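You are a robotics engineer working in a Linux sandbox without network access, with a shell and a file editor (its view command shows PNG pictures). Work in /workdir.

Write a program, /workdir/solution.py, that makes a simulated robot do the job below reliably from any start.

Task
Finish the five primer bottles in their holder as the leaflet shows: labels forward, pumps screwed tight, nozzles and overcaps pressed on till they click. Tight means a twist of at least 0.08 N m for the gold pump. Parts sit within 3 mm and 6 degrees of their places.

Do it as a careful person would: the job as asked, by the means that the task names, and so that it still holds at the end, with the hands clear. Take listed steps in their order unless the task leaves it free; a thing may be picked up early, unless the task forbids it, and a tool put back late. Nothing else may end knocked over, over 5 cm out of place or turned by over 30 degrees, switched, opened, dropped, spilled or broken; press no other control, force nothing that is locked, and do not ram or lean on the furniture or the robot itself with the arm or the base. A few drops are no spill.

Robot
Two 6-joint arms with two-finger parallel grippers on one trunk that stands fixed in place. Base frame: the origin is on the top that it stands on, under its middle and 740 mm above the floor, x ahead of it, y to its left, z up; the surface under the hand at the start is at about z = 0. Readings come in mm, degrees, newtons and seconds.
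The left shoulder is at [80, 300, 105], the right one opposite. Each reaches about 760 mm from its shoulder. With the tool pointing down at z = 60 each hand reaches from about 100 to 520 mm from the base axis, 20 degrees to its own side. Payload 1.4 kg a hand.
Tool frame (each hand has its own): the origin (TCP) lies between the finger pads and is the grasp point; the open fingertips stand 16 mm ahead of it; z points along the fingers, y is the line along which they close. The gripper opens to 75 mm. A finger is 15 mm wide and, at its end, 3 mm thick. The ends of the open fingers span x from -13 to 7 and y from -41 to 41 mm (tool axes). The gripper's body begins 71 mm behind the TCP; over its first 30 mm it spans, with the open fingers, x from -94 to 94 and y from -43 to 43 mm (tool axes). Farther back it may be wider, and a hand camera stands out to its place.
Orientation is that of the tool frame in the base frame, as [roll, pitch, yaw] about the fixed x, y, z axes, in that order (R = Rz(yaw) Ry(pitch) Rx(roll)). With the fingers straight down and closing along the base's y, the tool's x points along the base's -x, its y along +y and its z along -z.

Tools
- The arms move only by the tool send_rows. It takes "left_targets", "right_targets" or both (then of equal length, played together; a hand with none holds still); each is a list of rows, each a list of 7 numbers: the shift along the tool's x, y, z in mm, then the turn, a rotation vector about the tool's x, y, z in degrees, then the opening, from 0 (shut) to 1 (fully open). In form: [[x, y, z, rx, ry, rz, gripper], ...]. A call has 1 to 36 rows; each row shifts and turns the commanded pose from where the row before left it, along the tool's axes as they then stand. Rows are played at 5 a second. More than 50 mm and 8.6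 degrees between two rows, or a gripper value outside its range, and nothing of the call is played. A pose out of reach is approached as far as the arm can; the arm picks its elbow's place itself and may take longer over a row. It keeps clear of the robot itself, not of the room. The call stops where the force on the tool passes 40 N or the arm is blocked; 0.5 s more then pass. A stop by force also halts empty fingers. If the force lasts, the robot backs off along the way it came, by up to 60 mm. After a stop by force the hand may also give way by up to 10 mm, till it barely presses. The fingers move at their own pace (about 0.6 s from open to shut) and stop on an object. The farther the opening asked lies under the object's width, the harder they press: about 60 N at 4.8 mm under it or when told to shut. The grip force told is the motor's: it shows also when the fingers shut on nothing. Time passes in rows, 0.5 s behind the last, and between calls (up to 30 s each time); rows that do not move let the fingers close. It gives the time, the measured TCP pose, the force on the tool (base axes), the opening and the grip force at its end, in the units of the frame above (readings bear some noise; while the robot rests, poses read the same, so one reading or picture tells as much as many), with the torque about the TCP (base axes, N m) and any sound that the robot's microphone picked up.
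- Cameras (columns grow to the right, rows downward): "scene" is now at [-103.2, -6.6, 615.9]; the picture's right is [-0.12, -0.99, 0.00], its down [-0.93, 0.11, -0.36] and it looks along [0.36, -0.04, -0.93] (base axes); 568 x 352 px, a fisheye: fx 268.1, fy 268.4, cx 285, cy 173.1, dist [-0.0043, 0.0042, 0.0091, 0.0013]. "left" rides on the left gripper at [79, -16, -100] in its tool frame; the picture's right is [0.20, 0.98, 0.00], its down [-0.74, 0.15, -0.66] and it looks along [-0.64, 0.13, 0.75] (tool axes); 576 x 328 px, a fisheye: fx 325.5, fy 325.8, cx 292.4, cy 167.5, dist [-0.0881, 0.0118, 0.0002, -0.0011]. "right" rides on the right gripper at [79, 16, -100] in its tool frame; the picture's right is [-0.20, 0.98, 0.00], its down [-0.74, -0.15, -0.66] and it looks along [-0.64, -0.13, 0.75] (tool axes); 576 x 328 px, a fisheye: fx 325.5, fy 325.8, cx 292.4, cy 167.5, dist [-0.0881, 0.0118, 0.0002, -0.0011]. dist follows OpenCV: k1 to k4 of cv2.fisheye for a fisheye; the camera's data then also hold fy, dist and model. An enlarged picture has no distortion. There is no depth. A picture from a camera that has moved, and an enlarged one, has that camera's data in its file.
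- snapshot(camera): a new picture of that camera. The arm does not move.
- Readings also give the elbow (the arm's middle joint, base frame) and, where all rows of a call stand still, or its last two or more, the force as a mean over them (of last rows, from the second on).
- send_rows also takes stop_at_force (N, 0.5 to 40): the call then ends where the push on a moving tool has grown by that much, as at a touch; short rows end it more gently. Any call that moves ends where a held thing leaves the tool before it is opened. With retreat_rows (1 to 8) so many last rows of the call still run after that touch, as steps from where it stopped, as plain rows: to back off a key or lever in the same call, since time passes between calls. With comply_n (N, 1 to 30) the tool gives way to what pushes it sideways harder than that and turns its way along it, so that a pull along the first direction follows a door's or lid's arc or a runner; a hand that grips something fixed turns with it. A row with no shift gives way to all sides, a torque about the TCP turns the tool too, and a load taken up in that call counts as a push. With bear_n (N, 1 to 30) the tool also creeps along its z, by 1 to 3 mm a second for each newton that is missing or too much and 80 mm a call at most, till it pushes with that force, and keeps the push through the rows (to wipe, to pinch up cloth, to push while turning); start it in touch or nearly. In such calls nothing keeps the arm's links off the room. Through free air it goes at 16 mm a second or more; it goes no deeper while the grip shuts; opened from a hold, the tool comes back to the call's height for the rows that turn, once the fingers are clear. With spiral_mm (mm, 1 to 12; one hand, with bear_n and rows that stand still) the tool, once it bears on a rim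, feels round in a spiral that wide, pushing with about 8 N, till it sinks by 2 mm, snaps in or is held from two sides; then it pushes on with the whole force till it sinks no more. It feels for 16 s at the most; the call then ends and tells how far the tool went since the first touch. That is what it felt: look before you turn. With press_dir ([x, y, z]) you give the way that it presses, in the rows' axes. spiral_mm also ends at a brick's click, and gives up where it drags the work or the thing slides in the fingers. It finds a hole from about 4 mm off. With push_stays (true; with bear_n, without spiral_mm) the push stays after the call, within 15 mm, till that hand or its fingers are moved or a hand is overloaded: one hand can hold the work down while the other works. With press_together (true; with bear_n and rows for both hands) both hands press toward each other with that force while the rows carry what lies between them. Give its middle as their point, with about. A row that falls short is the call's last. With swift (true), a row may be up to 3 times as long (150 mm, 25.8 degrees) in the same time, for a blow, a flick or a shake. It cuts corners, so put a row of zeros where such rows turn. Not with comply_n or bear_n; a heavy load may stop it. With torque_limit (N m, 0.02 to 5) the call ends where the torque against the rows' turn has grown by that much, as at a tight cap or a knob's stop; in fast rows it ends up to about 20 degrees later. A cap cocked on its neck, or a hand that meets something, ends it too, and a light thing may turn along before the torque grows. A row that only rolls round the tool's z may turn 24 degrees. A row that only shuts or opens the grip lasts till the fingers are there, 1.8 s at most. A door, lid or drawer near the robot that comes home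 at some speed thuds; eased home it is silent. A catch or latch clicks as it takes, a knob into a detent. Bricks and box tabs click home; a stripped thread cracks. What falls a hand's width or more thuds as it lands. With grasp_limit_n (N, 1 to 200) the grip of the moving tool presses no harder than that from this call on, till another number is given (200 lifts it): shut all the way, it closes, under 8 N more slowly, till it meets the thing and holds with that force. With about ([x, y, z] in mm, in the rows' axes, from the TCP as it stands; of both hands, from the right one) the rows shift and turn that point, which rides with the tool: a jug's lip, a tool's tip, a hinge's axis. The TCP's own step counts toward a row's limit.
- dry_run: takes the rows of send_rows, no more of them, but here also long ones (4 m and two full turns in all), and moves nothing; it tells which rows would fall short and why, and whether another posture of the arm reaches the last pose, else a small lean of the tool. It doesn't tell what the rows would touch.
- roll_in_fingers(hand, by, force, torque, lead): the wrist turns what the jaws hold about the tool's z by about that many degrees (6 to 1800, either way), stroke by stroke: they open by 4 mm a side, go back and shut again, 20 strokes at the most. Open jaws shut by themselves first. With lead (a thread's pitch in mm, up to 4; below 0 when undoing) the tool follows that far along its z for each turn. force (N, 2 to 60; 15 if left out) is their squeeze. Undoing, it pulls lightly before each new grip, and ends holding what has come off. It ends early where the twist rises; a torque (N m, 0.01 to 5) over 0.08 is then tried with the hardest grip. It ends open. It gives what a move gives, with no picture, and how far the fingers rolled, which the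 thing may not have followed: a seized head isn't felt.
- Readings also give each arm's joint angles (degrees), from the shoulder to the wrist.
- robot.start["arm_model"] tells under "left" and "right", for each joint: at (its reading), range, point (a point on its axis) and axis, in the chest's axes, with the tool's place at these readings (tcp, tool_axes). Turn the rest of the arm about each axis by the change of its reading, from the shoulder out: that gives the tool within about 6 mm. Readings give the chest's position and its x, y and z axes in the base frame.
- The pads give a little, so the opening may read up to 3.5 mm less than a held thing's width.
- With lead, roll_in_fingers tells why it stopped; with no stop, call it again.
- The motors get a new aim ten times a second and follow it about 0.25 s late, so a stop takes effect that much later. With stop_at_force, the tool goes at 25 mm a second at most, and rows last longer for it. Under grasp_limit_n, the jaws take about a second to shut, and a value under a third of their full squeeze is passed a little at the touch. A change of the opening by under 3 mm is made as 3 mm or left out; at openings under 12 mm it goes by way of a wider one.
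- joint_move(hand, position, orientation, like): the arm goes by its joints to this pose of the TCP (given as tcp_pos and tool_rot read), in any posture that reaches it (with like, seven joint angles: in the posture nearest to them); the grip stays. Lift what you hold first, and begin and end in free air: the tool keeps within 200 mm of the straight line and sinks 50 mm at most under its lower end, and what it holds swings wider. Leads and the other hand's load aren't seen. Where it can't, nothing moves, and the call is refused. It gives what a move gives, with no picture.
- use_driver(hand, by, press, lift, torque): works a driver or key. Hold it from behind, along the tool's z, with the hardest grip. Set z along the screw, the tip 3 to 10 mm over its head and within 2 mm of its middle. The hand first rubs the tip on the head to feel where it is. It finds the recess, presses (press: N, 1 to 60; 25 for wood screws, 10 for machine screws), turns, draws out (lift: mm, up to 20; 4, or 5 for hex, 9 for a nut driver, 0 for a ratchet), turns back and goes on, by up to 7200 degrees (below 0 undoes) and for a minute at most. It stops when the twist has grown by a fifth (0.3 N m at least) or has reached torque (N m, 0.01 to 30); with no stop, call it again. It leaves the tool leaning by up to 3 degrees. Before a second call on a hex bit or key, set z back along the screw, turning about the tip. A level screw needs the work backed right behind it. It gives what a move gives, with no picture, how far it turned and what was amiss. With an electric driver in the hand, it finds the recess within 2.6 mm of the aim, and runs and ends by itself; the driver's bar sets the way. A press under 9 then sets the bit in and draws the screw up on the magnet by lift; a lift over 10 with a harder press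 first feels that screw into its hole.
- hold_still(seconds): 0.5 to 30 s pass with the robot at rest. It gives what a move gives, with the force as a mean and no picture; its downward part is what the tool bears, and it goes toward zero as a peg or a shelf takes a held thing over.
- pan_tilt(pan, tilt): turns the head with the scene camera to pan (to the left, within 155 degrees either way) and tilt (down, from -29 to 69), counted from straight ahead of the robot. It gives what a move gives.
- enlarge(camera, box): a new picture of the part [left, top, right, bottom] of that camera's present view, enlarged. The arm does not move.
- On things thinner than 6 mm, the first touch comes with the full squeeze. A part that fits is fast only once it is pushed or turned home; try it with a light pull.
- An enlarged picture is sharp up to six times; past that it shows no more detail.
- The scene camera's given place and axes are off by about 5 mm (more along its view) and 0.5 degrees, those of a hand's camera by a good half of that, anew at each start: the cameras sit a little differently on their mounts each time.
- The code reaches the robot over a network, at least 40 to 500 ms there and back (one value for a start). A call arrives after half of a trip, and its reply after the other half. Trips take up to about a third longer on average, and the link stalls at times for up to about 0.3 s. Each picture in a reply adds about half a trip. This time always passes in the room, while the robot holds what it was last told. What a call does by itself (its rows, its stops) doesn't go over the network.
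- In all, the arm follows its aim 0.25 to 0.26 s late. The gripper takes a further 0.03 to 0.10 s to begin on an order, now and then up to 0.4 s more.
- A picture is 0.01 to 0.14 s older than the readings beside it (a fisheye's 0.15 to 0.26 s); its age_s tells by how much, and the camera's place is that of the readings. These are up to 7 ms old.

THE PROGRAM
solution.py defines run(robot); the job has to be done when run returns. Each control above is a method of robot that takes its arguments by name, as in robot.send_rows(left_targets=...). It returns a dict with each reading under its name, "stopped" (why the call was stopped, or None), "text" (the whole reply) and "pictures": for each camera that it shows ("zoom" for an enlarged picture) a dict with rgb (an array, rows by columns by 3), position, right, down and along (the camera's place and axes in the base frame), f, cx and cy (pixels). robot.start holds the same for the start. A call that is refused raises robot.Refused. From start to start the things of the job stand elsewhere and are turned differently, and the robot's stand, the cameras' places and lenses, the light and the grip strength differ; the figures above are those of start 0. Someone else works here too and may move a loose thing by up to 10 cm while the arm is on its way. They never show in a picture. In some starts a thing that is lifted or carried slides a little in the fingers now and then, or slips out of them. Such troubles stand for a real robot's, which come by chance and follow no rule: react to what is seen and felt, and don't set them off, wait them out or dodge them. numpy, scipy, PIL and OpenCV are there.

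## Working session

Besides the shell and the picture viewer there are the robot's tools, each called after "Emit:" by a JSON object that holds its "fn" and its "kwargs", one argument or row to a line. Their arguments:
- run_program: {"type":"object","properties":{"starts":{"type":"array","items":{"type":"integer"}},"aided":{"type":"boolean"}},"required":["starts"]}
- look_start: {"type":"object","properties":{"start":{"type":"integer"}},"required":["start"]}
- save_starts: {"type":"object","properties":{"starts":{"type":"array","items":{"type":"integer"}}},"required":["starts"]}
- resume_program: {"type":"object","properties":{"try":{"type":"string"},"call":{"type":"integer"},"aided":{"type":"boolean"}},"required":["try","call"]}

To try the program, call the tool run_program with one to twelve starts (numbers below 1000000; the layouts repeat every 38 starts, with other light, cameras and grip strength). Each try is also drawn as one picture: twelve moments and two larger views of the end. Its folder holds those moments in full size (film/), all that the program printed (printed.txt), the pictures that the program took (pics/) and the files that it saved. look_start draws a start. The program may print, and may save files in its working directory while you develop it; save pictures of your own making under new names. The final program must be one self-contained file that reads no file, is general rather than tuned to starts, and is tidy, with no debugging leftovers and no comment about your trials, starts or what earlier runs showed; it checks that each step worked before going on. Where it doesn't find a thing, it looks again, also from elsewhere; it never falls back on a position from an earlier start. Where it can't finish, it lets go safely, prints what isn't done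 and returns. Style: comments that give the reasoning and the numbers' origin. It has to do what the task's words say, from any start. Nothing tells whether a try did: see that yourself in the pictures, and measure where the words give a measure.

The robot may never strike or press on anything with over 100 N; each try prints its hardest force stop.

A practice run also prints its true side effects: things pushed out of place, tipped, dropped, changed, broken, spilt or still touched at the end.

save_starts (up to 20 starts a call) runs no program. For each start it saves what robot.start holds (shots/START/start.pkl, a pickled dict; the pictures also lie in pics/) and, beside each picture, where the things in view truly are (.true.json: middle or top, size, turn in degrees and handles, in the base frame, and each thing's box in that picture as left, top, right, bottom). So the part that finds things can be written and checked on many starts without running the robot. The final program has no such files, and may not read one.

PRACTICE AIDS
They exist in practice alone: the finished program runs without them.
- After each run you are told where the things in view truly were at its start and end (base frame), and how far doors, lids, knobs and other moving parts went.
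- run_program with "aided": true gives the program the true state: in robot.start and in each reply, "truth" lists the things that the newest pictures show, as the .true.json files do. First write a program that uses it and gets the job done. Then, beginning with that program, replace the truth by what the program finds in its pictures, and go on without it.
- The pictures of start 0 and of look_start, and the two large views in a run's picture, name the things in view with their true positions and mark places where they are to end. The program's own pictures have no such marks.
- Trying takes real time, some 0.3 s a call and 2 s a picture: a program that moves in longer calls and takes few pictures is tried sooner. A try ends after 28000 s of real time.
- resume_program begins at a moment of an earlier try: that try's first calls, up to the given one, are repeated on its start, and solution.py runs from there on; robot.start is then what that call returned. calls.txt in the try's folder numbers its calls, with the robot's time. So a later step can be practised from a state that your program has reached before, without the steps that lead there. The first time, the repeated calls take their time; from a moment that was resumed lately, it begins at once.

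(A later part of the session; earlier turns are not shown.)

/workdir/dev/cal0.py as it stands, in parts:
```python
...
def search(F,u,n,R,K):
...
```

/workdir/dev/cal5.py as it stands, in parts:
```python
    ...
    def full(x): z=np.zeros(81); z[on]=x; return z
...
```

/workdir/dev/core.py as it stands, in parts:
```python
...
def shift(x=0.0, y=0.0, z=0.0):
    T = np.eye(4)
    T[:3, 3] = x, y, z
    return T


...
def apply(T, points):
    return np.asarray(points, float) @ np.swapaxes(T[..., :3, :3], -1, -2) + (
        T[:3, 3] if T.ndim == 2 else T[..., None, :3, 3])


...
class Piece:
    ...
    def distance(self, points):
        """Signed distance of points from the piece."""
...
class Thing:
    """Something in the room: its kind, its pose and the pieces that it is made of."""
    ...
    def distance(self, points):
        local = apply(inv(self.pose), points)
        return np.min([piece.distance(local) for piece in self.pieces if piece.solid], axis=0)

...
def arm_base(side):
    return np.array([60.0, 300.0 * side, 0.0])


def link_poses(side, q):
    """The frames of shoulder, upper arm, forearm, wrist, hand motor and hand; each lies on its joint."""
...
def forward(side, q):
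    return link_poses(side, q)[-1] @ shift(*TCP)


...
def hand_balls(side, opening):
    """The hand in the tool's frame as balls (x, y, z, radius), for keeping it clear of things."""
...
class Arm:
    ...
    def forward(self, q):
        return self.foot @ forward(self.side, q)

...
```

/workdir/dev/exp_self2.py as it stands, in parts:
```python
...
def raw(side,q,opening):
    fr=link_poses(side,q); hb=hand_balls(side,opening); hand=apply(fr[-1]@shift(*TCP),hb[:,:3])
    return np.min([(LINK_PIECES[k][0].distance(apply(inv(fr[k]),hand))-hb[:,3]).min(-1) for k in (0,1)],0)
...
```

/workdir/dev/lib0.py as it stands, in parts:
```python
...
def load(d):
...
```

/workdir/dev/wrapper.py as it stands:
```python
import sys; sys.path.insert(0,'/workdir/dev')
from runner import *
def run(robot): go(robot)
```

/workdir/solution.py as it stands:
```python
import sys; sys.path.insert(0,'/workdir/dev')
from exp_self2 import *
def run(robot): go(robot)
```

```bash
cd /workdir/dev; cp wrapper.py ../solution.py; cat > t67.py <<'E'
from exp_self2 import *
R=sum((pickle.load(open(f'../runs/047_start{s}/self.pkl','rb')) for s in (0,1)),[])
B=[];F=[]; c=collections.Counter()
for side,path,txt,op in R:
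    m=re.search(r'\(row (\d+): ([^;]*); short by ([\d.]+) mm and ([\d.]+)',txt)
    if not m: F.append((side,path[-1],op)); c['free']+=1; continue
    k=int(m[1])-1; c[m[2],k>=10]+=1
    if k>=10:
        d=norm(forward(side,path[k])[:3,3]-forward(side,path[k-1])[:3,3]); B.append((side,path[k]+(path[k-1]-path[k])*min(float(m[3])/max(d,1e-6),1),op))
print(c)
gb=np.array([raw(s,q[None],o)[0] for s,q,o in B]); gf=np.array([raw(s,q[None],o)[0] for s,q,o in F])
print('boundary',np.percentile(gb,[0,1,5,25,50,75,95,100]) if len(gb) else '','free',np.percentile(gf,[0,1,5,25,50]))
G=np.array([raw(s,p[-1:],o)[0] for s,p,t,o in R]); ok=np.array(['fall short' not in t for s,p,t,o in R])
for lo in range(-45,12,5): m=(G>=lo)&(G<lo+5); print(lo,m.sum(),ok[m].mean().round(2))
pickle.dump((B,F),open('selfq2.pkl','wb'))
# which ball and piece is tightest
for name,L in (('B',B),('F',F)):
  S=collections.defaultdict(list)
  for side,q,op in L:
    fr=link_poses(side,q); hb=hand_balls(side,op); hand=apply(fr[-1]@shift(*TCP),hb[:,:3])
    D=np.array([LINK_PIECES[k][0].distance(apply(inv(fr[k]),hand))-hb[:,3] for k in (0,1)]); k,i=np.unravel_index(D.argmin(),D.shape); b=hb[i]
    part='finger' if b[2]>-60 else 'rail' if b[2]==-81 else 'motor' if b[0]==-44 else 'cam'
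    S[k,part].append(D.min())
  for k,v in sorted(S.items()): print(name,k,len(v),np.percentile(v,[0,10,50,90,100]))
E
python t67.py
```

```text
Counter({("the arm would meet the robot's body", True): 859, 'free': 391, ("the arm would meet the robot's body", False): 104})
boundary [-23.6 -16.3  -6.3   5.2  15.9  25.8  43.8  75.9] free [-13.9 -11.7  -7.9  -1.1   4.5]
-45 0 nan
-40 0 nan
-35 0 nan
-30 4 0.0
-25 24 0.0
-20 70 0.0
-15 148 0.07
-10 214 0.15
-5 256 0.29
0 278 0.32
5 264 0.49
10 96 0.57
B (np.int64(0), 'cam') 1 [-20.1 -20.1 -20.1 -20.1 -20.1]
B (np.int64(0), 'finger') 81 [-9.  -5.4 11.5 53.2 75.9]
B (np.int64(1), 'cam') 615 [-23.6  -2.7  17.7  34.   52.9]
B (np.int64(1), 'finger') 148 [-5.   1.6 13.4 43.6 60. ]
B (np.int64(1), 'rail') 14 [-7.7 -4.   6.5 65.7 74.8]
F (np.int64(0), 'finger') 138 [-13.4  -6.8   1.6  10.5  12. ]
F (np.int64(1), 'cam') 163 [-13.9  -5.6   4.4  10.4  12. ]
F (np.int64(1), 'finger') 82 [-12.3  -0.6   7.8  10.6  12. ]
F (np.int64(1), 'rail') 8 [-5.8 -1.5  4.4  9.5 10. ]
```

```bash
cd /workdir/dev; cat > t68.py <<'E'
from exp_self2 import *
B,F=pickle.load(open('selfq2.pkl','rb'))
gb=np.array([raw(s,q[None],o)[0] for s,q,o in B])
for i in np.argsort(-gb)[:200:5]:
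    s,q,o=B[i]; T=forward(1,q); fr=link_poses(1,q); P=parts_=None
    print('%.0f'%gb[i],s,q.round(),'tcp',T[:3,3].round(),'cam',apply(T,(88,-18,-111)).round(),'rail',apply(T,(-80,0,-81)).round(),'wm',apply(fr[3],(-72,0,68)).round(),o)
E
python t68.py
```

```text
76 1 [-101.   13.  122.   77.   92.   61.] tcp [ 62. 454.  39.] cam [143. 505. 145.] rail [-19. 516.  89.] wm [ -4. 615. 137.] 12.0
63 1 [-104.   12.  122.   82.   66.  -83.] tcp [ 52. 449.  42.] cam [-71. 435. 113.] rail [ 74. 526. 123.] wm [-14. 603. 140.] 36.0
59 1 [-121.   19.  123.   79.   81.   67.] tcp [ 45. 450.  35.] cam [ 69. 545. 139.] rail [-64. 466.  65.] wm [-102.  567.   98.] 36.0
53 1 [-92.  24. 119.  77.  96.  45.] tcp [ 68. 441.  21.] cam [153. 473. 131.] rail [ 16. 538.  51.] wm [ 47. 632.  88.] 45.0
52 1 [ 70.  18. 131.  73. 103. -67.] tcp [170. 219.  20.] cam [230. 190. 147.] rail [107. 127.  45.] wm [156.  30.  77.] 12.0
51 1 [-102.   31.  128.   75.   65.   43.] tcp [132. 429.  26.] cam [135. 507. 145.] rail [ 34. 485.   8.] wm [ -0. 582.  25.] 27.0
49 -1 [-54.  22. 123.  77. 109.  51.] tcp [118. 416.  22.] cam [221. 367. 108.] rail [153. 517.  61.] wm [249. 556.  86.] 45.0
47 -1 [-89.  17. 135.  65.  66.  43.] tcp [157. 410.  19.] cam [179. 447. 156.] rail [ 75. 488.  25.] wm [ 63. 581.  73.] 27.0
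45 1 [-76.  24. 122.  78. 108.  48.] tcp [ 70. 427.  23.] cam [181. 425. 113.] rail [ 65. 537.  55.] wm [137. 611.  77.] 36.0
43 1 [-60.  18. 121.  78.  99.  43.] tcp [128. 414.  35.] cam [216. 386. 144.] rail [142. 522.  70.] wm [219. 580. 111.] 27.0
42 -1 [-75.  28. 118.  79.  99.  37.] tcp [ 94. 429.  22.] cam [183. 435. 134.] rail [ 89. 542.  38.] wm [146. 622.  69.] 36.0
41 1 [-45.   3. 133.  70. 115.  74.] tcp [130. 416.  22.] cam [235. 339.  81.] rail [153. 488. 108.] wm [261. 500. 143.] 45.0
40 -1 [-114.   -3.  134.   64.   78.   38.] tcp [ 60. 450.  41.] cam [110. 445. 174.] rail [-31. 497.  91.] wm [-54. 559. 171.] 12.0
40 -1 [ 70.   7. 128.  69.  84.  39.] tcp [ 65. 151.  35.] cam [ 10. 135. 166.] rail [151.  89.  78.] wm [165.  11. 146.] 45.0
39 1 [-84.  18. 137.  62.  61.  33.] tcp [172. 394.  16.] cam [176. 419. 157.] rail [103. 485.  16.] wm [ 88. 575.  63.] 27.0
38 -1 [-67.  26. 117.  83.  93.  35.] tcp [128. 416.  41.] cam [207. 421. 160.] rail [130. 529.  51.] wm [190. 606.  83.] 12.0
38 -1 [-96.   9. 134.  63.  71.  34.] tcp [122. 436.  21.] cam [147. 436. 161.] rail [ 45. 515.  49.] wm [ 28. 592. 115.] 12.0
37 -1 [ 26.   6. 137.  65.  68.  35.] tcp [119. 174.  32.] cam [116. 155. 173.] rail [227. 202.  51.] wm [306. 178. 113.] 12.0
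35 1 [-124.   20.  131.   68.   64.   31.] tcp [ 70. 451.  24.] cam [ 60. 478. 164.] rail [-39. 484.  24.] wm [-106.  546.   69.] 36.0
35 -1 [ 55.  -2. 134.  65.  78.  34.] tcp [ 86. 159.  38.] cam [ 40. 156. 173.] rail [184. 124.  85.] wm [221.  67. 162.] 12.0
34 1 [ 32.  11. 135.  65.  68.  31.] tcp [109. 171.  26.] cam [110. 153. 168.] rail [221. 182.  41.] wm [300. 150.  97.] 27.0
34 -1 [-86.  13. 135.  67.  66.  31.] tcp [155. 401.  29.] cam [167. 415. 171.] rail [ 93. 496.  39.] wm [ 82. 582.  92.] 27.0
34 -1 [-33.  16. 127.  76. 112.  53.] tcp [138. 385.  29.] cam [216. 297. 110.] rail [206. 465.  74.] wm [310. 463. 100.] 36.0
34 1 [-103.    6.  134.   61.   75.   33.] tcp [ 94. 443.  17.] cam [128. 436. 156.] rail [ 13. 514.  54.] wm [ -7. 585. 126.] 36.0
33 -1 [-97.  16. 132.  68.  65.  30.] tcp [136. 425.  31.] cam [140. 447. 172.] rail [ 55. 505.  35.] wm [ 24. 589.  84.] 36.0
33 1 [-75.  28. 116.  83.  98.  32.] tcp [ 94. 427.  38.] cam [176. 437. 154.] rail [ 91. 540.  47.] wm [145. 622.  75.] 45.0
33 -1 [ 86.  18. 126.  72.  99.  38.] tcp [ 67. 174.  17.] cam [-16. 157. 131.] rail [112.  76.  51.] wm [ 83. -13.  97.] 45.0
32 1 [ 78.   6. 129.  74. 102.  48.] tcp [ 87. 183.  37.] cam [ -9. 159. 139.] rail [145. 102.  91.] wm [118.  13. 141.] 36.0
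32 1 [-113.   20.  130.   70.   63.   29.] tcp [100. 447.  32.] cam [ 92. 472. 173.] rail [  0. 502.  31.] wm [-54. 575.  76.] 36.0
31 1 [ 52.  10. 134.  62.  73.  31.] tcp [ 79. 160.  16.] cam [ 58. 148. 157.] rail [185. 127.  43.] wm [239.  70. 108.] 27.0
31 -1 [-96.  12. 125.  71.  90.  32.] tcp [ 69. 441.  32.] cam [132. 443. 160.] rail [ 17. 534.  71.] wm [ 28. 616. 132.] 27.0
30 1 [-81.   7. 126.  71.  98.  37.] tcp [ 84. 437.  36.] cam [164. 412. 151.] rail [ 63. 536.  88.] wm [109. 605. 149.] 12.0
30 1 [ 76.   5. 126.  72.  84. -51.] tcp [113. 159.  40.] cam [173. 198. 164.] rail [ 80.  68. 101.] wm [134.   0. 163.] 36.0
30 1 [-32.   2. 130.  77. 113.  68.] tcp [144. 385.  44.] cam [227. 291. 112.] rail [189. 458. 119.] wm [296. 451. 152.] 27.0
29 -1 [  5.  26. 133.  75.  67.  45.] tcp [141. 200.  34.] cam [215. 167. 151.] rail [223. 277.  20.] wm [327. 278.  39.] 36.0
29 1 [ 33.  19. 130.  71.  65.  27.] tcp [107. 163.  35.] cam [127. 146. 175.] rail [221. 170.  33.] wm [307. 141.  77.] 45.0
29 1 [-74.   8. 136.  63.  74.  29.] tcp [156. 390.  19.] cam [179. 377. 159.] rail [123. 495.  47.] wm [138. 572. 112.] 27.0
28 -1 [-44.  27. 131.  69. 117. -42.] tcp [ 71. 452.  17.] cam [101. 468. 155.] rail [184. 444.   7.] wm [267. 501.  39.] 27.0
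28 1 [-85.   3. 137.  67.  70.  35.] tcp [151. 399.  38.] cam [173. 398. 179.] rail [ 88. 491.  62.] wm [ 85. 571. 126.] 27.0
28 -1 [-72.  16. 136.  65.  68.  27.] tcp [167. 371.  17.] cam [183. 382. 159.] rail [136. 480.  26.] wm [147. 567.  77.] 27.0
```

```bash
cd /workdir/dev; cat > t69.py <<'E'
from exp_self2 import *
R=sum((pickle.load(open(f'../runs/047_start{s}/self.pkl','rb')) for s in (0,1)),[])
n=0
for side,path,txt,op in R:
    m=re.search(r'\(row (\d+): ([^;]*); short by ([\d.]+) mm and ([\d.]+)',txt)
    if m and int(m[1])>10 and raw(side,path[int(m[1])-1][None],op)[0]>35 and n<12:
        n+=1; print(txt[:330]); print('  ',path[[9,int(m[1])-1,-1]].round().tolist(),raw(side,path[9::3],op).round())
E
python t69.py; python t35.py
```

```text
left hand would fall short: row 24, 25, 26, 27, 28, 29, 30, 31, 32, 33, 34, 35 (row 24: the arm would meet the robot's body; short by 4.0 mm and 0.0 degrees; no clear posture reaches the last pose from here)
   [[-79.0, 12.0, 128.0, 63.0, 71.0, 38.0], [-84.0, 5.0, 136.0, 63.0, 73.0, 33.0], [-89.0, -1.0, 142.0, 64.0, 75.0, 28.0]] [52. 44. 41. 39. 37. 35. 29. 21. 14.]
right hand would fall short: row 22, 23, 24, 25, 26, 27, 28, 29, 30, 31, 32, 33, 34, 35 (row 22: the arm would meet the robot's body; short by 4.0 mm and 0.0 degrees; no clear posture reaches the last pose from here)
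   [[-66.0, 32.0, 107.0, 87.0, 92.0, 36.0], [-67.0, 26.0, 117.0, 83.0, 93.0, 35.0], [-68.0, 19.0, 128.0, 79.0, 94.0, 34.0]] [55. 51. 47. 42. 37. 31. 25. 22. 15.]
left hand would fall short: row 19, 20, 21, 22, 23, 24, 25, 26, 27, 28, 29, 30, 31, 32, 33, 34, 35 (row 19: the arm would meet the robot's body; short by 6.0 mm and 0.0 degrees; no clear posture reaches the last pose from here)
   [[74.0, 29.0, 121.0, 79.0, 103.0, -55.0], [77.0, 26.0, 127.0, 76.0, 101.0, -53.0], [84.0, 20.0, 137.0, 73.0, 95.0, -48.0]] [51. 45. 40. 39. 37. 32. 23. 14.  5.]
right hand would fall short: row 13, 14, 15, 16, 17, 18, 19, 20, 21, 22, 23, 24, 25, 26, 27, 28, 29, 30, 31, 32, 33, 34, 35 (row 13: the arm would meet the robot's body; short by 5.0 mm and 0.0 degrees; no clear posture reaches the last pose from here)
   [[-91.0, 22.0, 128.0, 73.0, 72.0, 48.0], [-92.0, 21.0, 130.0, 72.0, 73.0, 47.0], [-104.0, 13.0, 142.0, 70.0, 81.0, 38.0]] [55. 46. 36. 28. 22. 17. 11.  3. -5.]
left hand would fall short: row 19, 20, 21, 22, 23, 24, 25, 26, 27, 28, 29, 30, 31, 32, 33, 34, 35 (row 19: the arm would meet the robot's body; short by 5.0 mm and 0.0 degrees; no clear posture reaches the last pose from here)
   [[38.0, 17.0, 131.0, 65.0, 63.0, 35.0], [34.0, 14.0, 136.0, 65.0, 66.0, 31.0], [24.0, 9.0, 143.0, 65.0, 71.0, 23.0]] [42. 40. 38. 35. 33. 28. 21. 13.  9.]
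left hand would fall short: row 19, 20, 21, 22, 23, 24, 25, 26, 27, 28, 29, 30, 31, 32, 33, 34, 35 (row 19: the arm would meet the robot's body; short by 4.0 mm and 0.0 degrees; no clear posture reaches the last pose from here)
   [[-64.0, 14.0, 126.0, 74.0, 124.0, 66.0], [-62.0, 9.0, 131.0, 74.0, 123.0, 69.0], [-55.0, 2.0, 141.0, 75.0, 119.0, 75.0]] [66. 59. 52. 45. 37. 30. 22. 14.  7.]
left hand would fall short: row 24, 25, 26, 27, 28, 29, 30, 31, 32, 33, 34, 35 (row 24: the arm would meet the robot's body; short by 4.0 mm and 0.0 degrees; no clear posture reaches the last pose from here)
   [[-62.0, 35.0, 106.0, 86.0, 94.0, 36.0], [-62.0, 28.0, 118.0, 81.0, 95.0, 36.0], [-63.0, 23.0, 127.0, 78.0, 95.0, 35.0]] [59. 55. 51. 46. 41. 35. 29. 20. 11.]
left hand would fall short: row 16, 17, 18, 19, 20, 21, 22, 23, 24, 25, 26, 27, 28, 29, 30, 31, 32, 33, 34, 35 (row 16: the arm would meet the robot's body; short by 6.0 mm and 0.0 degrees; no clear posture reaches the last pose from here)
   [[-99.0, 9.0, 134.0, 61.0, 67.0, 42.0], [-101.0, 6.0, 137.0, 62.0, 68.0, 39.0], [-113.0, -1.0, 146.0, 64.0, 73.0, 28.0]] [51. 47. 39. 31. 22. 15.  8.  2. -2.]
left hand would fall short: row 18, 19, 20, 21, 22, 23, 24, 25, 26, 27, 28, 29, 30, 31, 32, 33, 34, 35 (row 18: the arm would meet the robot's body; short by 5.0 mm and 0.0 degrees; no clear posture reaches the last pose from here)
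   [[-77.0, 28.0, 116.0, 80.0, 109.0, 48.0], [-76.0, 24.0, 122.0, 78.0, 108.0, 48.0], [-74.0, 16.0, 135.0, 74.0, 107.0, 50.0]] [59. 53. 47. 41. 33. 24. 16.  7. -1.]
left hand would fall short: row 17, 18, 19, 20, 21, 22, 23, 24, 25, 26, 27, 28, 29, 30, 31, 32, 33, 34, 35 (row 17: the arm would meet the robot's body; short by 3.0 mm and 0.0 degrees; no clear posture reaches the last pose from here)
   [[-35.0, 18.0, 124.0, 83.0, 92.0, -104.0], [-34.0, 15.0, 129.0, 82.0, 91.0, -103.0], [-27.0, 5.0, 141.0, 79.0, 87.0, -98.0]] [ 55.  48.  41.  31.  22.  15.   6.  -2. -11.]
left hand would fall short: row 17, 18, 19, 20, 21, 22, 23, 24, 25, 26, 27, 28, 29, 30, 31, 32, 33, 34, 35 (row 17: the arm would meet the robot's body; short by 5.0 mm and 0.0 degrees; no clear posture reaches the last pose from here)
   [[-53.0, 14.0, 121.0, 78.0, 115.0, 72.0], [-52.0, 10.0, 126.0, 77.0, 114.0, 73.0], [-49.0, 0.0, 138.0, 77.0, 112.0, 76.0]] [79. 71. 62. 53. 43. 34. 27. 18.  9.]
right hand would fall short: row 21, 22, 23, 24, 25, 26, 27, 28, 29, 30, 31, 32, 33, 34, 35 (row 21: the arm would meet the robot's body; short by 5.0 mm and 0.0 degrees; no clear posture reaches the last pose from here)
   [[-79.0, -3.0, 131.0, 63.0, 81.0, 41.0], [-82.0, -10.0, 137.0, 64.0, 81.0, 37.0], [-88.0, -19.0, 144.0, 68.0, 82.0, 31.0]] [43. 42. 41. 39. 34. 25. 16.  9.  3.]
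base [-7.   0.2  0.2 -5.4 -2.  60.3 41.8]
sh [ -0.1 -23.9  64.3  12.3  -5.9 108.1  56.5]
up [  7.5  -2.3   7.6   6.2  18.5 263.4  50.6]
fore [-62.4   3.7  49.4 -56.9  -2.5 245.   41. ]
wrist [ 42.9   0.2  -9.2 -71.2  12.9  57.8  39.6]
motor [ -40.5    0.5 -167.3  -44.2    0.9 -100.    30.8]
rail [-41.1 -20.8 -79.  -39.   22.1 -73.5  50.3]
cam [  18.6  -11.3 -113.    74.7  -16.6 -115.8   15.9]
fing [-34.9  -1.  -50.2 -10.   -9.1 -22.4  35.5]
pole [  30.9   -6.    18.6 -216.7   31.8  587.8   34.3]
boundary [-23.  -15.4 -10.3  -3.2   0.8   4.4  16.5  29.   55.5] free [-37.6 -12.1  -3.8]
('cam', 'sh') 13 [-2.8  1.   3.6  8.4 20. ]
('fing', 'pole') 28 [-23.   -1.6   2.9   7.2  23.8]
('rail', 'oup') 41 [-17.   -1.6   1.    4.9  10.6]
('fing', 'osh') 66 [-21.1  -2.1   0.9   3.9  31. ]
('wrist', 'pole') 43 [-7.3 -2.1  1.   3.9 19.7]
('rail', 'up') 108 [-14.9  -5.8   1.6   5.4  27.3]
('cam', 'pole') 20 [-9.8 -5.9 -3.6  2.4  9.1]
('fing', 'oup') 67 [-22.6  -4.1  -0.1   2.9  51.8]
('fing', 'up') 4 [-8.1 -5.1 -2.1  1.3  5.3]
('cam', 'osh') 23 [-15.2  -6.9   2.4   7.1  55.5]
('cam', 'up') 23 [-8.  -1.6  1.4  9.3 33.1]
('rail', 'pole') 90 [-13.8  -3.2   0.7   4.8  20.2]
('motor', 'pole') 18 [-8.1 -0.7  0.8  1.9  4.3]
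('wrist', 'oup') 41 [-11.5  -1.7  -0.1   1.6  22.1]
('rail', 'osh') 62 [-13.7  -4.2  -0.4   5.4  26. ]
('rail', 'sh') 7 [-13.8 -10.5  -7.6   5.9  17.1]
('wrist', 'osh') 6 [-3.3 -1.8 -0.5  1.9  5.5]
('cam', 'oup') 4 [-6.9 12.4 22.2 31.2 48.1]
('fore', 'pole') 3 [-1.7 -0.6  0.5  3.9  7.3]
```

```bash
cd /workdir/dev; cat > t70.py <<'E'
from exp_self2 import *
B,F=pickle.load(open('selfq2.pkl','rb'))
im=np.full((1000,800,3),255,np.uint8); S=2.6
def px(p): return (int((p[0]+10)*S),int(1000-(p[1]-110)*S))
cv2.rectangle(im,px((23,199)),px((97,401)),(0,0,0)); cv2.circle(im,px((60,300)),int(40*S),(0,0,0)); cv2.circle(im,px((80,300)),int(80*S),(200,200,200))
for L,c in ((B,(0,0,255)),(F,(0,160,0))):
    for s,q,o in L:
        p=forward(1,q)[:3,3]; cv2.circle(im,px(p),4 if p[2]<25 else 2,c,-1)
cv2.circle(im,px((106,379)),20,(255,0,0))
cv2.imwrite('/workdir/pics/a.png',im)
for s,q,o in F:
    T=forward(1,q)
    if norm(T[:2,3]-(106,379))<16: print(s,q.round(),T[:3,3].round(),o,'slant %.0f bank %.0f'%(np.degrees(np.arccos(-T[2,2])),np.degrees(np.arcsin(T[2,1]))),raw(s,q[None],o))
E
python t70.py
```

```text
1 [-67.   6. 134.  79.  74. -68.] [ 99. 375.  37.] 36.0 slant 41 bank -41 [-0.8]
-1 [-59.  22. 127.  79.  78. -49.] [112. 384.  28.] 45.0 slant 48 bank -40 [10.8]
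```

View /workdir/pics/a.png

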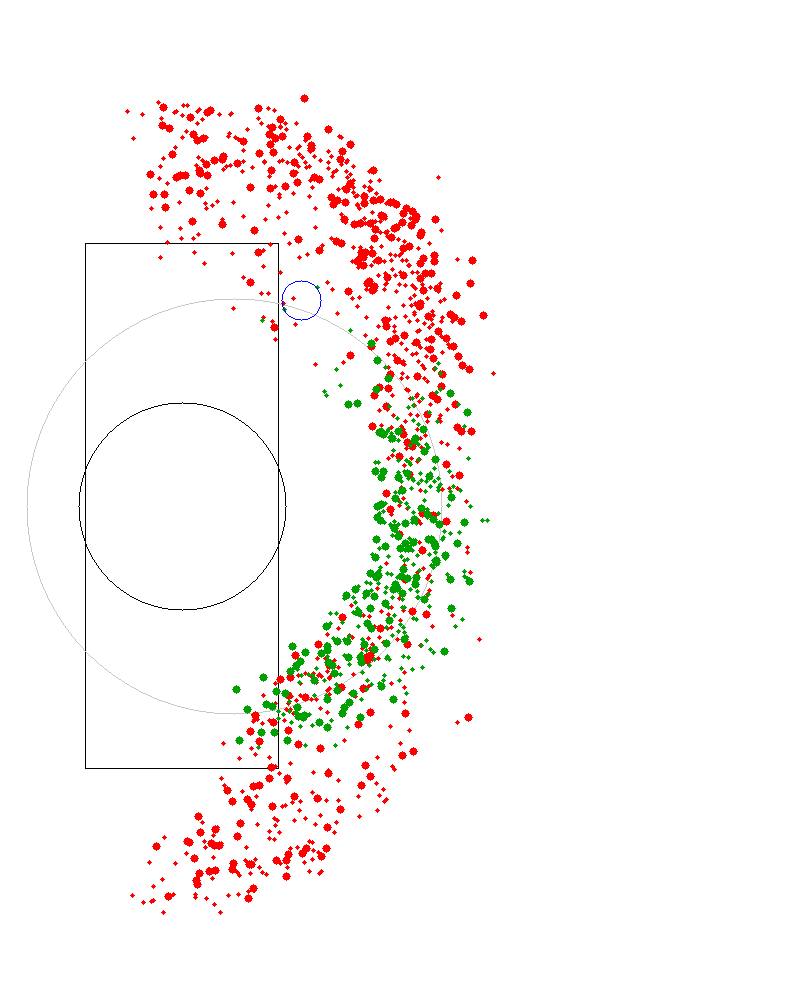

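```bash
cd /workdir/dev; cat > t71.py <<'E'
from exp_self2 import *
B,F=pickle.load(open('selfq2.pkl','rb'))
ims=[]
for side in (1,-1):
  im=np.full((1000,600,3),255,np.uint8); S=2.6
  def px(p): return (int((p[0]+10)*S),int(1000-(p[1]-110)*S))
  cv2.rectangle(im,px((23,199)),px((97,401)),(0,0,0)); cv2.circle(im,px((60,300)),int(40*S),(0,0,0))
  for L,c in ((B,(0,0,255)),(F,(0,160,0))):
    for s,q,o in L:
        if s==side: p=apply(forward(1,q),(-25,0,-25)); cv2.circle(im,px(p),4 if q[5]>0 else 2,c,-1)
  ims.append(im)
cv2.imwrite('/workdir/pics/a.png',np.hstack(ims))
E
python t71.py
```

```text
(no output)
```

View /workdir/pics/a.png

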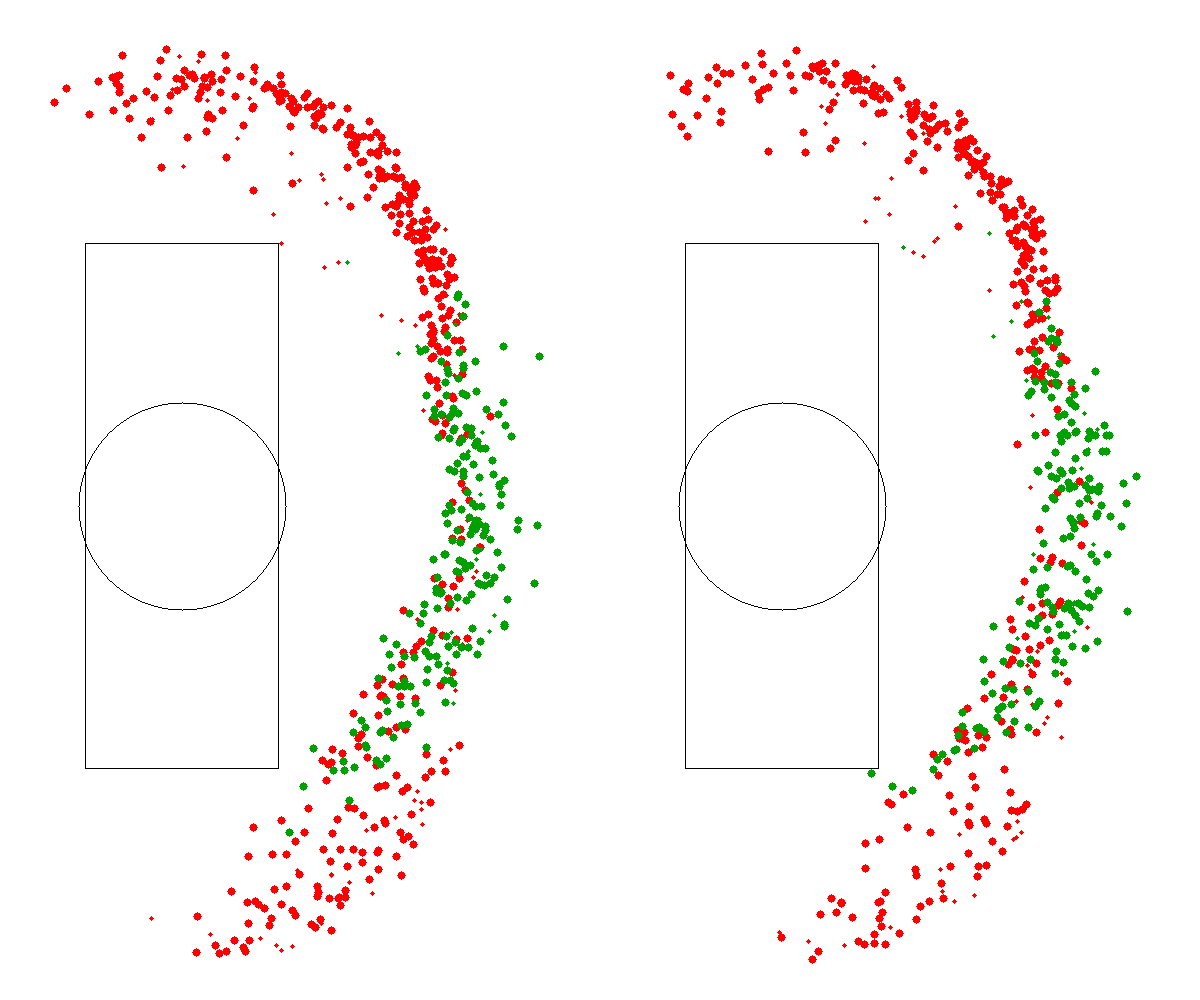

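```bash
cd /workdir/dev; cat > t72.py <<'E'
from exp_self2 import *
import sys
B,F=pickle.load(open('selfq2.pkl','rb'))
Q=np.array([q for s,q,o in B+F]); OP=np.array([o for s,q,o in B+F]); nb=len(B)
fr=list(link_poses(1,Q)); tool=fr[-1]@shift(*TCP); ifr=[inv(x) for x in fr]
keep=norm(forward(1,Q)[:,:2,3]-(0,0),axis=1)>0
def sdf(p,c,h):
    d=abs(p-c)-h; return norm(np.maximum(d,0),axis=-1)+np.minimum(d.max(-1),0)
rng=np.random.default_rng(int(sys.argv[1])); K=7
S0=np.array([(-10,0,-5,25),(-40,20,-45,35),(-40,-20,-45,35),(-44,0,-85,50),(-44,0,-140,40),(85,-18,-111,28),(30,-10,-118,25)],float)+rng.normal(0,4,(K,4))
# boxes: fixed base, shoulder (frame 0), upper (frame 1), pole capsule fixed
O0=np.array([(60,300,30,37,100,35),(12,0,95,35,35,40),(0,0,132,30,30,150)],float)+rng.normal(0,3,(3,6))
x0=np.r_[S0.ravel(),O0.ravel(),np.zeros(K)]
pole=Thing('pole',np.eye(4))
hb=hand_balls(1,30.); gp=np.minimum((pole.distance(apply(tool,hb[:,:3]))-hb[:,3]).min(-1),(pole.distance(apply(fr[3],LINK_BALLS[3][:,:3]))-42).min(-1))
use=gp>25; print('far from pole',use[:nb].sum(),use[nb:].sum())
def model(x):
    S=x[:4*K].reshape(K,4); O=x[4*K:4*K+18].reshape(3,6); w=x[-K:]
    P=apply(tool,S[:,:3]); r=S[:,3]+w*(OP[:,None]-30)/100
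    return np.stack([sdf(P,O[0,:3],O[0,3:])-r,sdf(apply(ifr[0],P),O[1,:3],O[1,3:])-r,sdf(apply(ifr[1],P),O[2,:3],O[2,3:])-r],1).reshape(len(Q),-1)
def res(x):
    g=model(x).min(1)*use; return np.r_[g[:nb],np.minimum(g[nb:],0),(x-x0)*.05]
r=least_squares(res,x0,loss='soft_l1',f_scale=2,max_nfev=80,x_scale=10)
x=r.x; print('cost',r.cost); print(np.c_[x[:4*K].reshape(K,4),x[-K:]]); print(x[4*K:4*K+18].reshape(3,6))
G=model(x); g=G.min(1); print('boundary',np.percentile(g[:nb][use[:nb]],[0,1,5,25,50,75,95,99,100]),'free',np.percentile(g[nb:][use[nb:]],[0,1,5]))
print(sorted(collections.Counter([divmod(int(i),K) for i in G[:nb][use[:nb]].argmin(1)]).items()))
E
(timeout 500 python t72.py 0 > o1.txt 2>&1 & timeout 500 python t72.py 1 > o2.txt 2>&1; wait); cat o1.txt o2.txt
```

```text
far from pole 839 389
cost 1837.9484451512021
[[   0.7   37.8    7.9   47.     0.5]
 [  -4.    40.9  -47.    58.1   -1.3]
 [  -4.5  -41.     1.4   51.    -2.6]
 [ -53.3   -0.9  -90.    47.1    0. ]
 [ -46.2   -1.3 -138.4   44.2    0. ]
 [  73.   -30.9  -97.7   57.2   -5.2]
 [  33.6   -9.6 -121.    21.3    0. ]]
[[ 60.5 298.2  47.6   2.1  73.6   1.3]
 [ -6.7  15.1  88.6  15.2  36.9  18.2]
 [-15.3 -14.  138.3  20.8  -3.  146.8]]
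boundary [-15.   -6.6  -3.8  -1.2   0.1   1.5   4.1   7.9  27.9] free [-14.3  -5.   -2.7]
[((0, 0), 430), ((0, 1), 218), ((0, 2), 102), ((0, 5), 1), ((1, 0), 10), ((1, 1), 4), ((1, 2), 13), ((1, 5), 6), ((2, 1), 46), ((2, 2), 1), ((2, 5), 8)]
far from pole 839 389
cost 1833.044958014244
[[   0.8   37.8    8.    47.3    0.5]
 [  -4.3   40.7  -45.1   58.1   -1.1]
 [  -4.6  -40.9    1.    51.4   -2.5]
 [ -46.9   -0.7  -86.9   52.4    0. ]
 [ -43.8   -1.2 -143.1   39.     0. ]
 [  72.9  -31.4  -99.7   59.9   -1.9]
 [  19.2  -17.6 -118.7   23.3    0. ]]
[[ 60.5 298.1  47.3   2.   73.4   0.5]
 [ -4.   13.9  88.2  12.1  36.8  17.5]
 [-13.2 -14.7 134.7  17.7  -5.2 147.3]]
boundary [-14.6  -7.   -3.8  -1.2   0.1   1.5   4.1   7.7  27.7] free [-14.   -5.   -2.6]
[((0, 0), 425), ((0, 1), 222), ((0, 2), 102), ((0, 5), 1), ((1, 0), 11), ((1, 1), 5), ((1, 2), 10), ((1, 5), 6), ((2, 1), 45), ((2, 2), 4), ((2, 5), 8)]
```

```bash
cd /workdir/dev; cat > t73.py <<'E'
from exp_self2 import *
import sys
B,F=pickle.load(open('selfq2.pkl','rb')); Qo,nbo=pickle.load(open('selfq.pkl','rb'))
Q=np.vstack([[q for s,q,o in B],Qo[:nbo],[q for s,q,o in F],Qo[nbo:]]); nb=len(B)+nbo
fr=list(link_poses(1,Q)); fr.append(fr[-1]@shift(*TCP)); ofr=link_poses(-1,PARKED)
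def segd(a,b,c,d):
    u,v,w=b-a,d-c,a-c; A,Bb,C,D,E=[(x*y).sum(-1) for x,y in((u,u),(u,v),(v,v),(u,w),(v,w))]; A=A+1e-6;C=C+1e-6
    s=np.clip((Bb*E-C*D)/(A*C-Bb*Bb+1e-6),0,1); t=np.clip((Bb*s+E)/C,0,1); s=np.clip((Bb*t-D)/A,0,1); return norm(w+s[...,None]*u-t[...,None]*v,axis=-1)
CAP=dict(base=(-1,(0,-73,47),(0,73,47),30),sh=(0,(10,-15,85),(10,15,100),35),up=(1,(0,0,0),(0,0,264),35),fore=(2,(-60,0,50),(-60,0,245),42),wrist=(3,(40,0,-9),(-71,12,58),40),
  motor=(6,(-44,0,-165),(-44,0,-100),36),rail=(6,(-44,-22,-80),(-44,22,-80),50),cam=(6,(20,-5,-118),(88,-18,-111),24),f1=(6,(0,38,8),(-4,41,-47),22),f2=(6,(0,-38,8),(-4,-41,-47),22),
  g1=(6,(-30,40,-30),(-70,40,-55),20),g2=(6,(-30,-40,-30),(-70,-40,-55),20),pole=(-2,(30,0,18),(-216,0,588),34),pbase=(-2,(0,0,0),(0,0,30),45))
N=list(CAP); x0=np.array([[*c[1],*c[2],c[3]] for c in CAP.values()],float)
seed=int(sys.argv[1]); rng=np.random.default_rng(seed)
def ends(n,c):
    k=CAP[n][0]; e=c[:6].reshape(2,3)
    if k==-2: return None,(*e,c[6])
    p=e+arm_base(1) if k==-1 else apply(fr[k],e); me=(p[...,0,:],p[...,1,:],c[6]); o=None
    if k<3: p=e*(1,-1,1)+arm_base(-1) if k==-1 else apply(ofr[k],e*(1,-1,1)); o=(*p,c[6])
    return me,o
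MOV=N[3:12]; PAIRS=[(n,m,1) for n in MOV for m in N if CAP[m][0]<3]+[(n,m,0) for n in MOV[2:] for m in N[:3]]
def pair(E,n,m,o): a=E[n][0]; b=E[m][o]; return segd(*a[:2],*b[:2])-a[2]-b[2]
def model(x):
    E={n:ends(n,c) for n,c in zip(N,x.reshape(-1,7))}; return np.array([pair(E,*p) for p in PAIRS]),E
W=.04
def res(x):
    g=model(x)[0].min(0); return np.r_[g[:nb],np.minimum(g[nb:],0),(x-x0.ravel())*W]
def jac(x):
    G,E=model(x); arg=G.argmin(0); g=G.min(0); J=np.zeros((len(g),len(x))); X=x.reshape(-1,7)
    act=set(arg)
    for i,n in enumerate(N):
        mine=[k for k in act if n in PAIRS[k][:2]]
        if not mine: continue
        for j in range(7):
            c=X[i].copy(); c[j]+=.1; E2=dict(E); E2[n]=ends(n,c)
            for k in mine: m=arg==k; J[m,7*i+j]=(pair(E2,*PAIRS[k])[m]-g[m])/.1
    J[nb:][g[nb:]>0]=0
    return np.vstack([J,W*np.eye(len(x))])
if __name__=='__main__':
  best=None; t0=time.time()
  start=pickle.load(open(sys.argv[2],'rb')) if len(sys.argv)>2 else x0.ravel()
  while time.time()-t0<400:
    s=(start if best is None else best.x).copy()
    if best is not None:
        for i in rng.choice(len(N),2): s[7*i:7*i+7]+=rng.normal(0,(18,)*6+(5,))
    r=least_squares(res,s,jac,loss='soft_l1',f_scale=2,max_nfev=25,x_scale=10)
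    if best is None or r.cost<best.cost: best=r; print('%.0f'%r.cost,end=' ')
  print(); X=best.x.reshape(-1,7); pickle.dump(best.x,open(f'cap{seed}.pkl','wb'))
  for n,c in zip(N,X): print(n,c)
  G=model(best.x)[0]; g=G.min(0); print('boundary',np.percentile(g[:nb],[0,1,5,25,50,75,95,99,100]),'free',np.percentile(g[nb:],[0,1,5]))
  S=collections.defaultdict(list)
  for i in range(nb): S[PAIRS[G[:,i].argmin()]].append(g[i])
  for k,v in sorted(S.items()):
    if len(v)>8: print(k,len(v),np.percentile(v,[0,10,50,90,100]))
E
(OMP_NUM_THREADS=1 timeout 560 python t73.py 0 > o1.txt 2>&1 & OMP_NUM_THREADS=1 timeout 560 python t73.py 1 > o2.txt 2>&1; wait); cat o1.txt; head -17 o2.txt
```

```text
4090 3924 3920 3910 3888 3880 3874 3749 3641 3574 3566 3505 3497 3344 3338 3337 3337 3306 3296 3282 3263 3252 
base [  3.  -74.7  44.1   1.5  71.7  43.4  12.1]
sh [ 54.5 -57.6 117.3 -65.5 -81.4 114.1 -31. ]
up [ -1.5  -2.2  -2.4  -9.9  36.  259.8  21.3]
fore [  68.    92.6  280.9 -115.8   13.4  245.9  103.6]
wrist [  52.1  -61.8   94.1 -116.9  -47.3   96.     3.2]
motor [ -51.9    5.5 -157.2  -71.4  -11.7  -71.8   53.7]
rail [-83.5 -52.8 -59.5  -3.4  52.9 -54.9  39.4]
cam [  85.1  -18.5 -111.7   79.4  -16.  -115.8   41.5]
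f1 [  2.4  36.5  12.5   0.2  59.6 -75.7  32.4]
f2 [  3.2 -37.7  10.4   0.8 -60.7 -60.8  31.4]
g1 [-12.6  40.2 -26.1 -83.2  51.6 -60.1  39.4]
g2 [ -5.7 -36.2   8.7 -67.4 -62.8 -77.2  33.9]
pole [  22.2    4.3    6.1 -182.1   -8.   607.5   -1.3]
pbase [ 4.8 -2.6 83.1 37.2 -2.8  5.6  0.9]
boundary [-21.2 -11.4  -4.2  -1.1   0.1   1.3   3.5   5.9  12.2] free [-17.2  -5.6  -1.2]
('cam', 'base', 0) 10 [-17.4 -16.5  -0.5   1.3   1.9]
('cam', 'base', 1) 19 [-4.5 -2.2  1.   3.1  4.1]
('cam', 'pbase', 1) 10 [-6.5 -2.9  0.8  3.9  4.2]
('cam', 'pole', 1) 12 [-2.7 -1.9 -0.2  1.3  1.5]
('cam', 'up', 0) 24 [-4.6 -2.4  0.7  3.   3.4]
('f1', 'base', 0) 551 [-16.7  -2.1   0.2   2.4   6. ]
('f1', 'base', 1) 13 [-17.1 -12.5  -0.3   3.1   4.4]
('f1', 'pbase', 1) 9 [-2.9 -2.7 -0.5  5.6  8. ]
('f1', 'up', 0) 19 [-2.4 -1.4  0.8  1.8  2.4]
('f1', 'up', 1) 11 [-4.6 -2.7 -1.8 -0.8  4.5]
('f2', 'base', 0) 112 [-10.1  -2.9   0.7   3.4   5.8]
('f2', 'base', 1) 19 [-20.  -15.   -5.2   3.    4.2]
('f2', 'pbase', 1) 19 [-5.3 -2.5  0.3  7.4 12.2]
('f2', 'up', 0) 29 [-2.7 -2.  -0.2  1.7  2.7]
('f2', 'up', 1) 78 [-4.2 -1.9  0.1  1.9  2.8]
('fore', 'fore', 1) 15 [-10.8  -8.5   0.4   2.5  10.7]
('g1', 'base', 0) 60 [-21.2  -2.6  -0.3   2.3   5.9]
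('g1', 'base', 1) 9 [-20.8 -14.4  -0.4   2.    2.1]
('g1', 'pole', 1) 13 [-1.3 -0.3  1.4  3.   5.9]
('g1', 'sh', 1) 13 [-4.9 -4.2  0.2  3.5  4. ]
('g1', 'up', 0) 25 [-3.2 -1.5  0.2  2.6  5.3]
('g1', 'up', 1) 17 [-2.3 -1.9  0.5  2.   4.7]
('g2', 'base', 0) 19 [-14.4  -3.4  -0.5   3.3   6. ]
('g2', 'base', 1) 10 [-13.5  -3.1  -0.2   2.1   2.8]
('g2', 'pbase', 1) 11 [-3.4 -1.8  2.9  5.5 10.6]
('g2', 'sh', 1) 11 [-2.5 -2.5 -0.1  1.2  2.2]
('g2', 'up', 1) 40 [-6.5 -2.1  0.1  3.2  6. ]
('motor', 'pbase', 1) 9 [-1.1 -0.6  0.4  2.5  3.3]
('rail', 'base', 0) 73 [-9.4 -1.7  0.   2.   7.7]
('rail', 'pbase', 1) 17 [-7.3 -0.6  0.4  2.7  5.2]
('rail', 'pole', 1) 12 [-2.7 -2.4  0.1  0.7  1. ]
('rail', 'up', 0) 78 [-4.8 -1.8 -0.2  1.6  3.4]
('wrist', 'fore', 1) 9 [-5.4 -4.2 -0.6  6.7  7.8]
('wrist', 'pbase', 1) 15 [-3.9 -3.  -0.7  1.3  2.9]
('wrist', 'pole', 1) 33 [-1.8 -1.4  0.4  2.9  3.5]
('wrist', 'up', 1) 26 [-7.  -3.   0.5  2.5  3.2]
4090 4002 3958 3917 3911 3909 3901 3891 3883 3882 3877 3877 3876 3867 3864 3864 3860 3709 3700 3654 
base [  3.2 -74.4  44.1   1.4  71.8  43.7  35.8]
sh [ 19.3 -35.2 103.5  31.3  22.9 112.2  21.3]
up [  0.5  -3.3  -4.4  -1.5  36.3 278.8  42.3]
fore [ 61.2   5.5  16.9 -39.1  49.5 260.2  35.9]
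wrist [ 21.3  -4.4  17.8 -76.2   7.2  72.3  39. ]
motor [ -39.8    2.2 -171.   -62.5   -5.2  -75.3   39.2]
rail [-38.  -54.7 -62.   -2.2  53.6 -53.2  14.4]
cam [  85.1  -21.1 -112.1   85.   -15.8 -111.6   16.9]
f1 [  2.1  36.7  12.6   2.5  57.4 -72.7   8.8]
f2 [  0.6 -37.4  10.    0.6 -58.9 -60.8   9.6]
g1 [-12.5  40.5 -29.6 -82.6  51.6 -59.2  16.3]
g2 [-10.8 -35.9 -13.  -87.5 -54.5 -62.9  14. ]
pole [  27.4    0.1   21.  -165.6    1.3  584.5   13.8]
pbase [-0.1 -0.2 78.8 21.3 -5.6 26.1 30.4]
boundary [-22.8 -12.3  -3.7  -1.    0.1   1.3   3.6   6.2  58.2] free [-16.5  -5.1  -1.3]
('cam', 'base', 0) 10 [-17.5 -16.8  -0.8   1.5   2.2]
```

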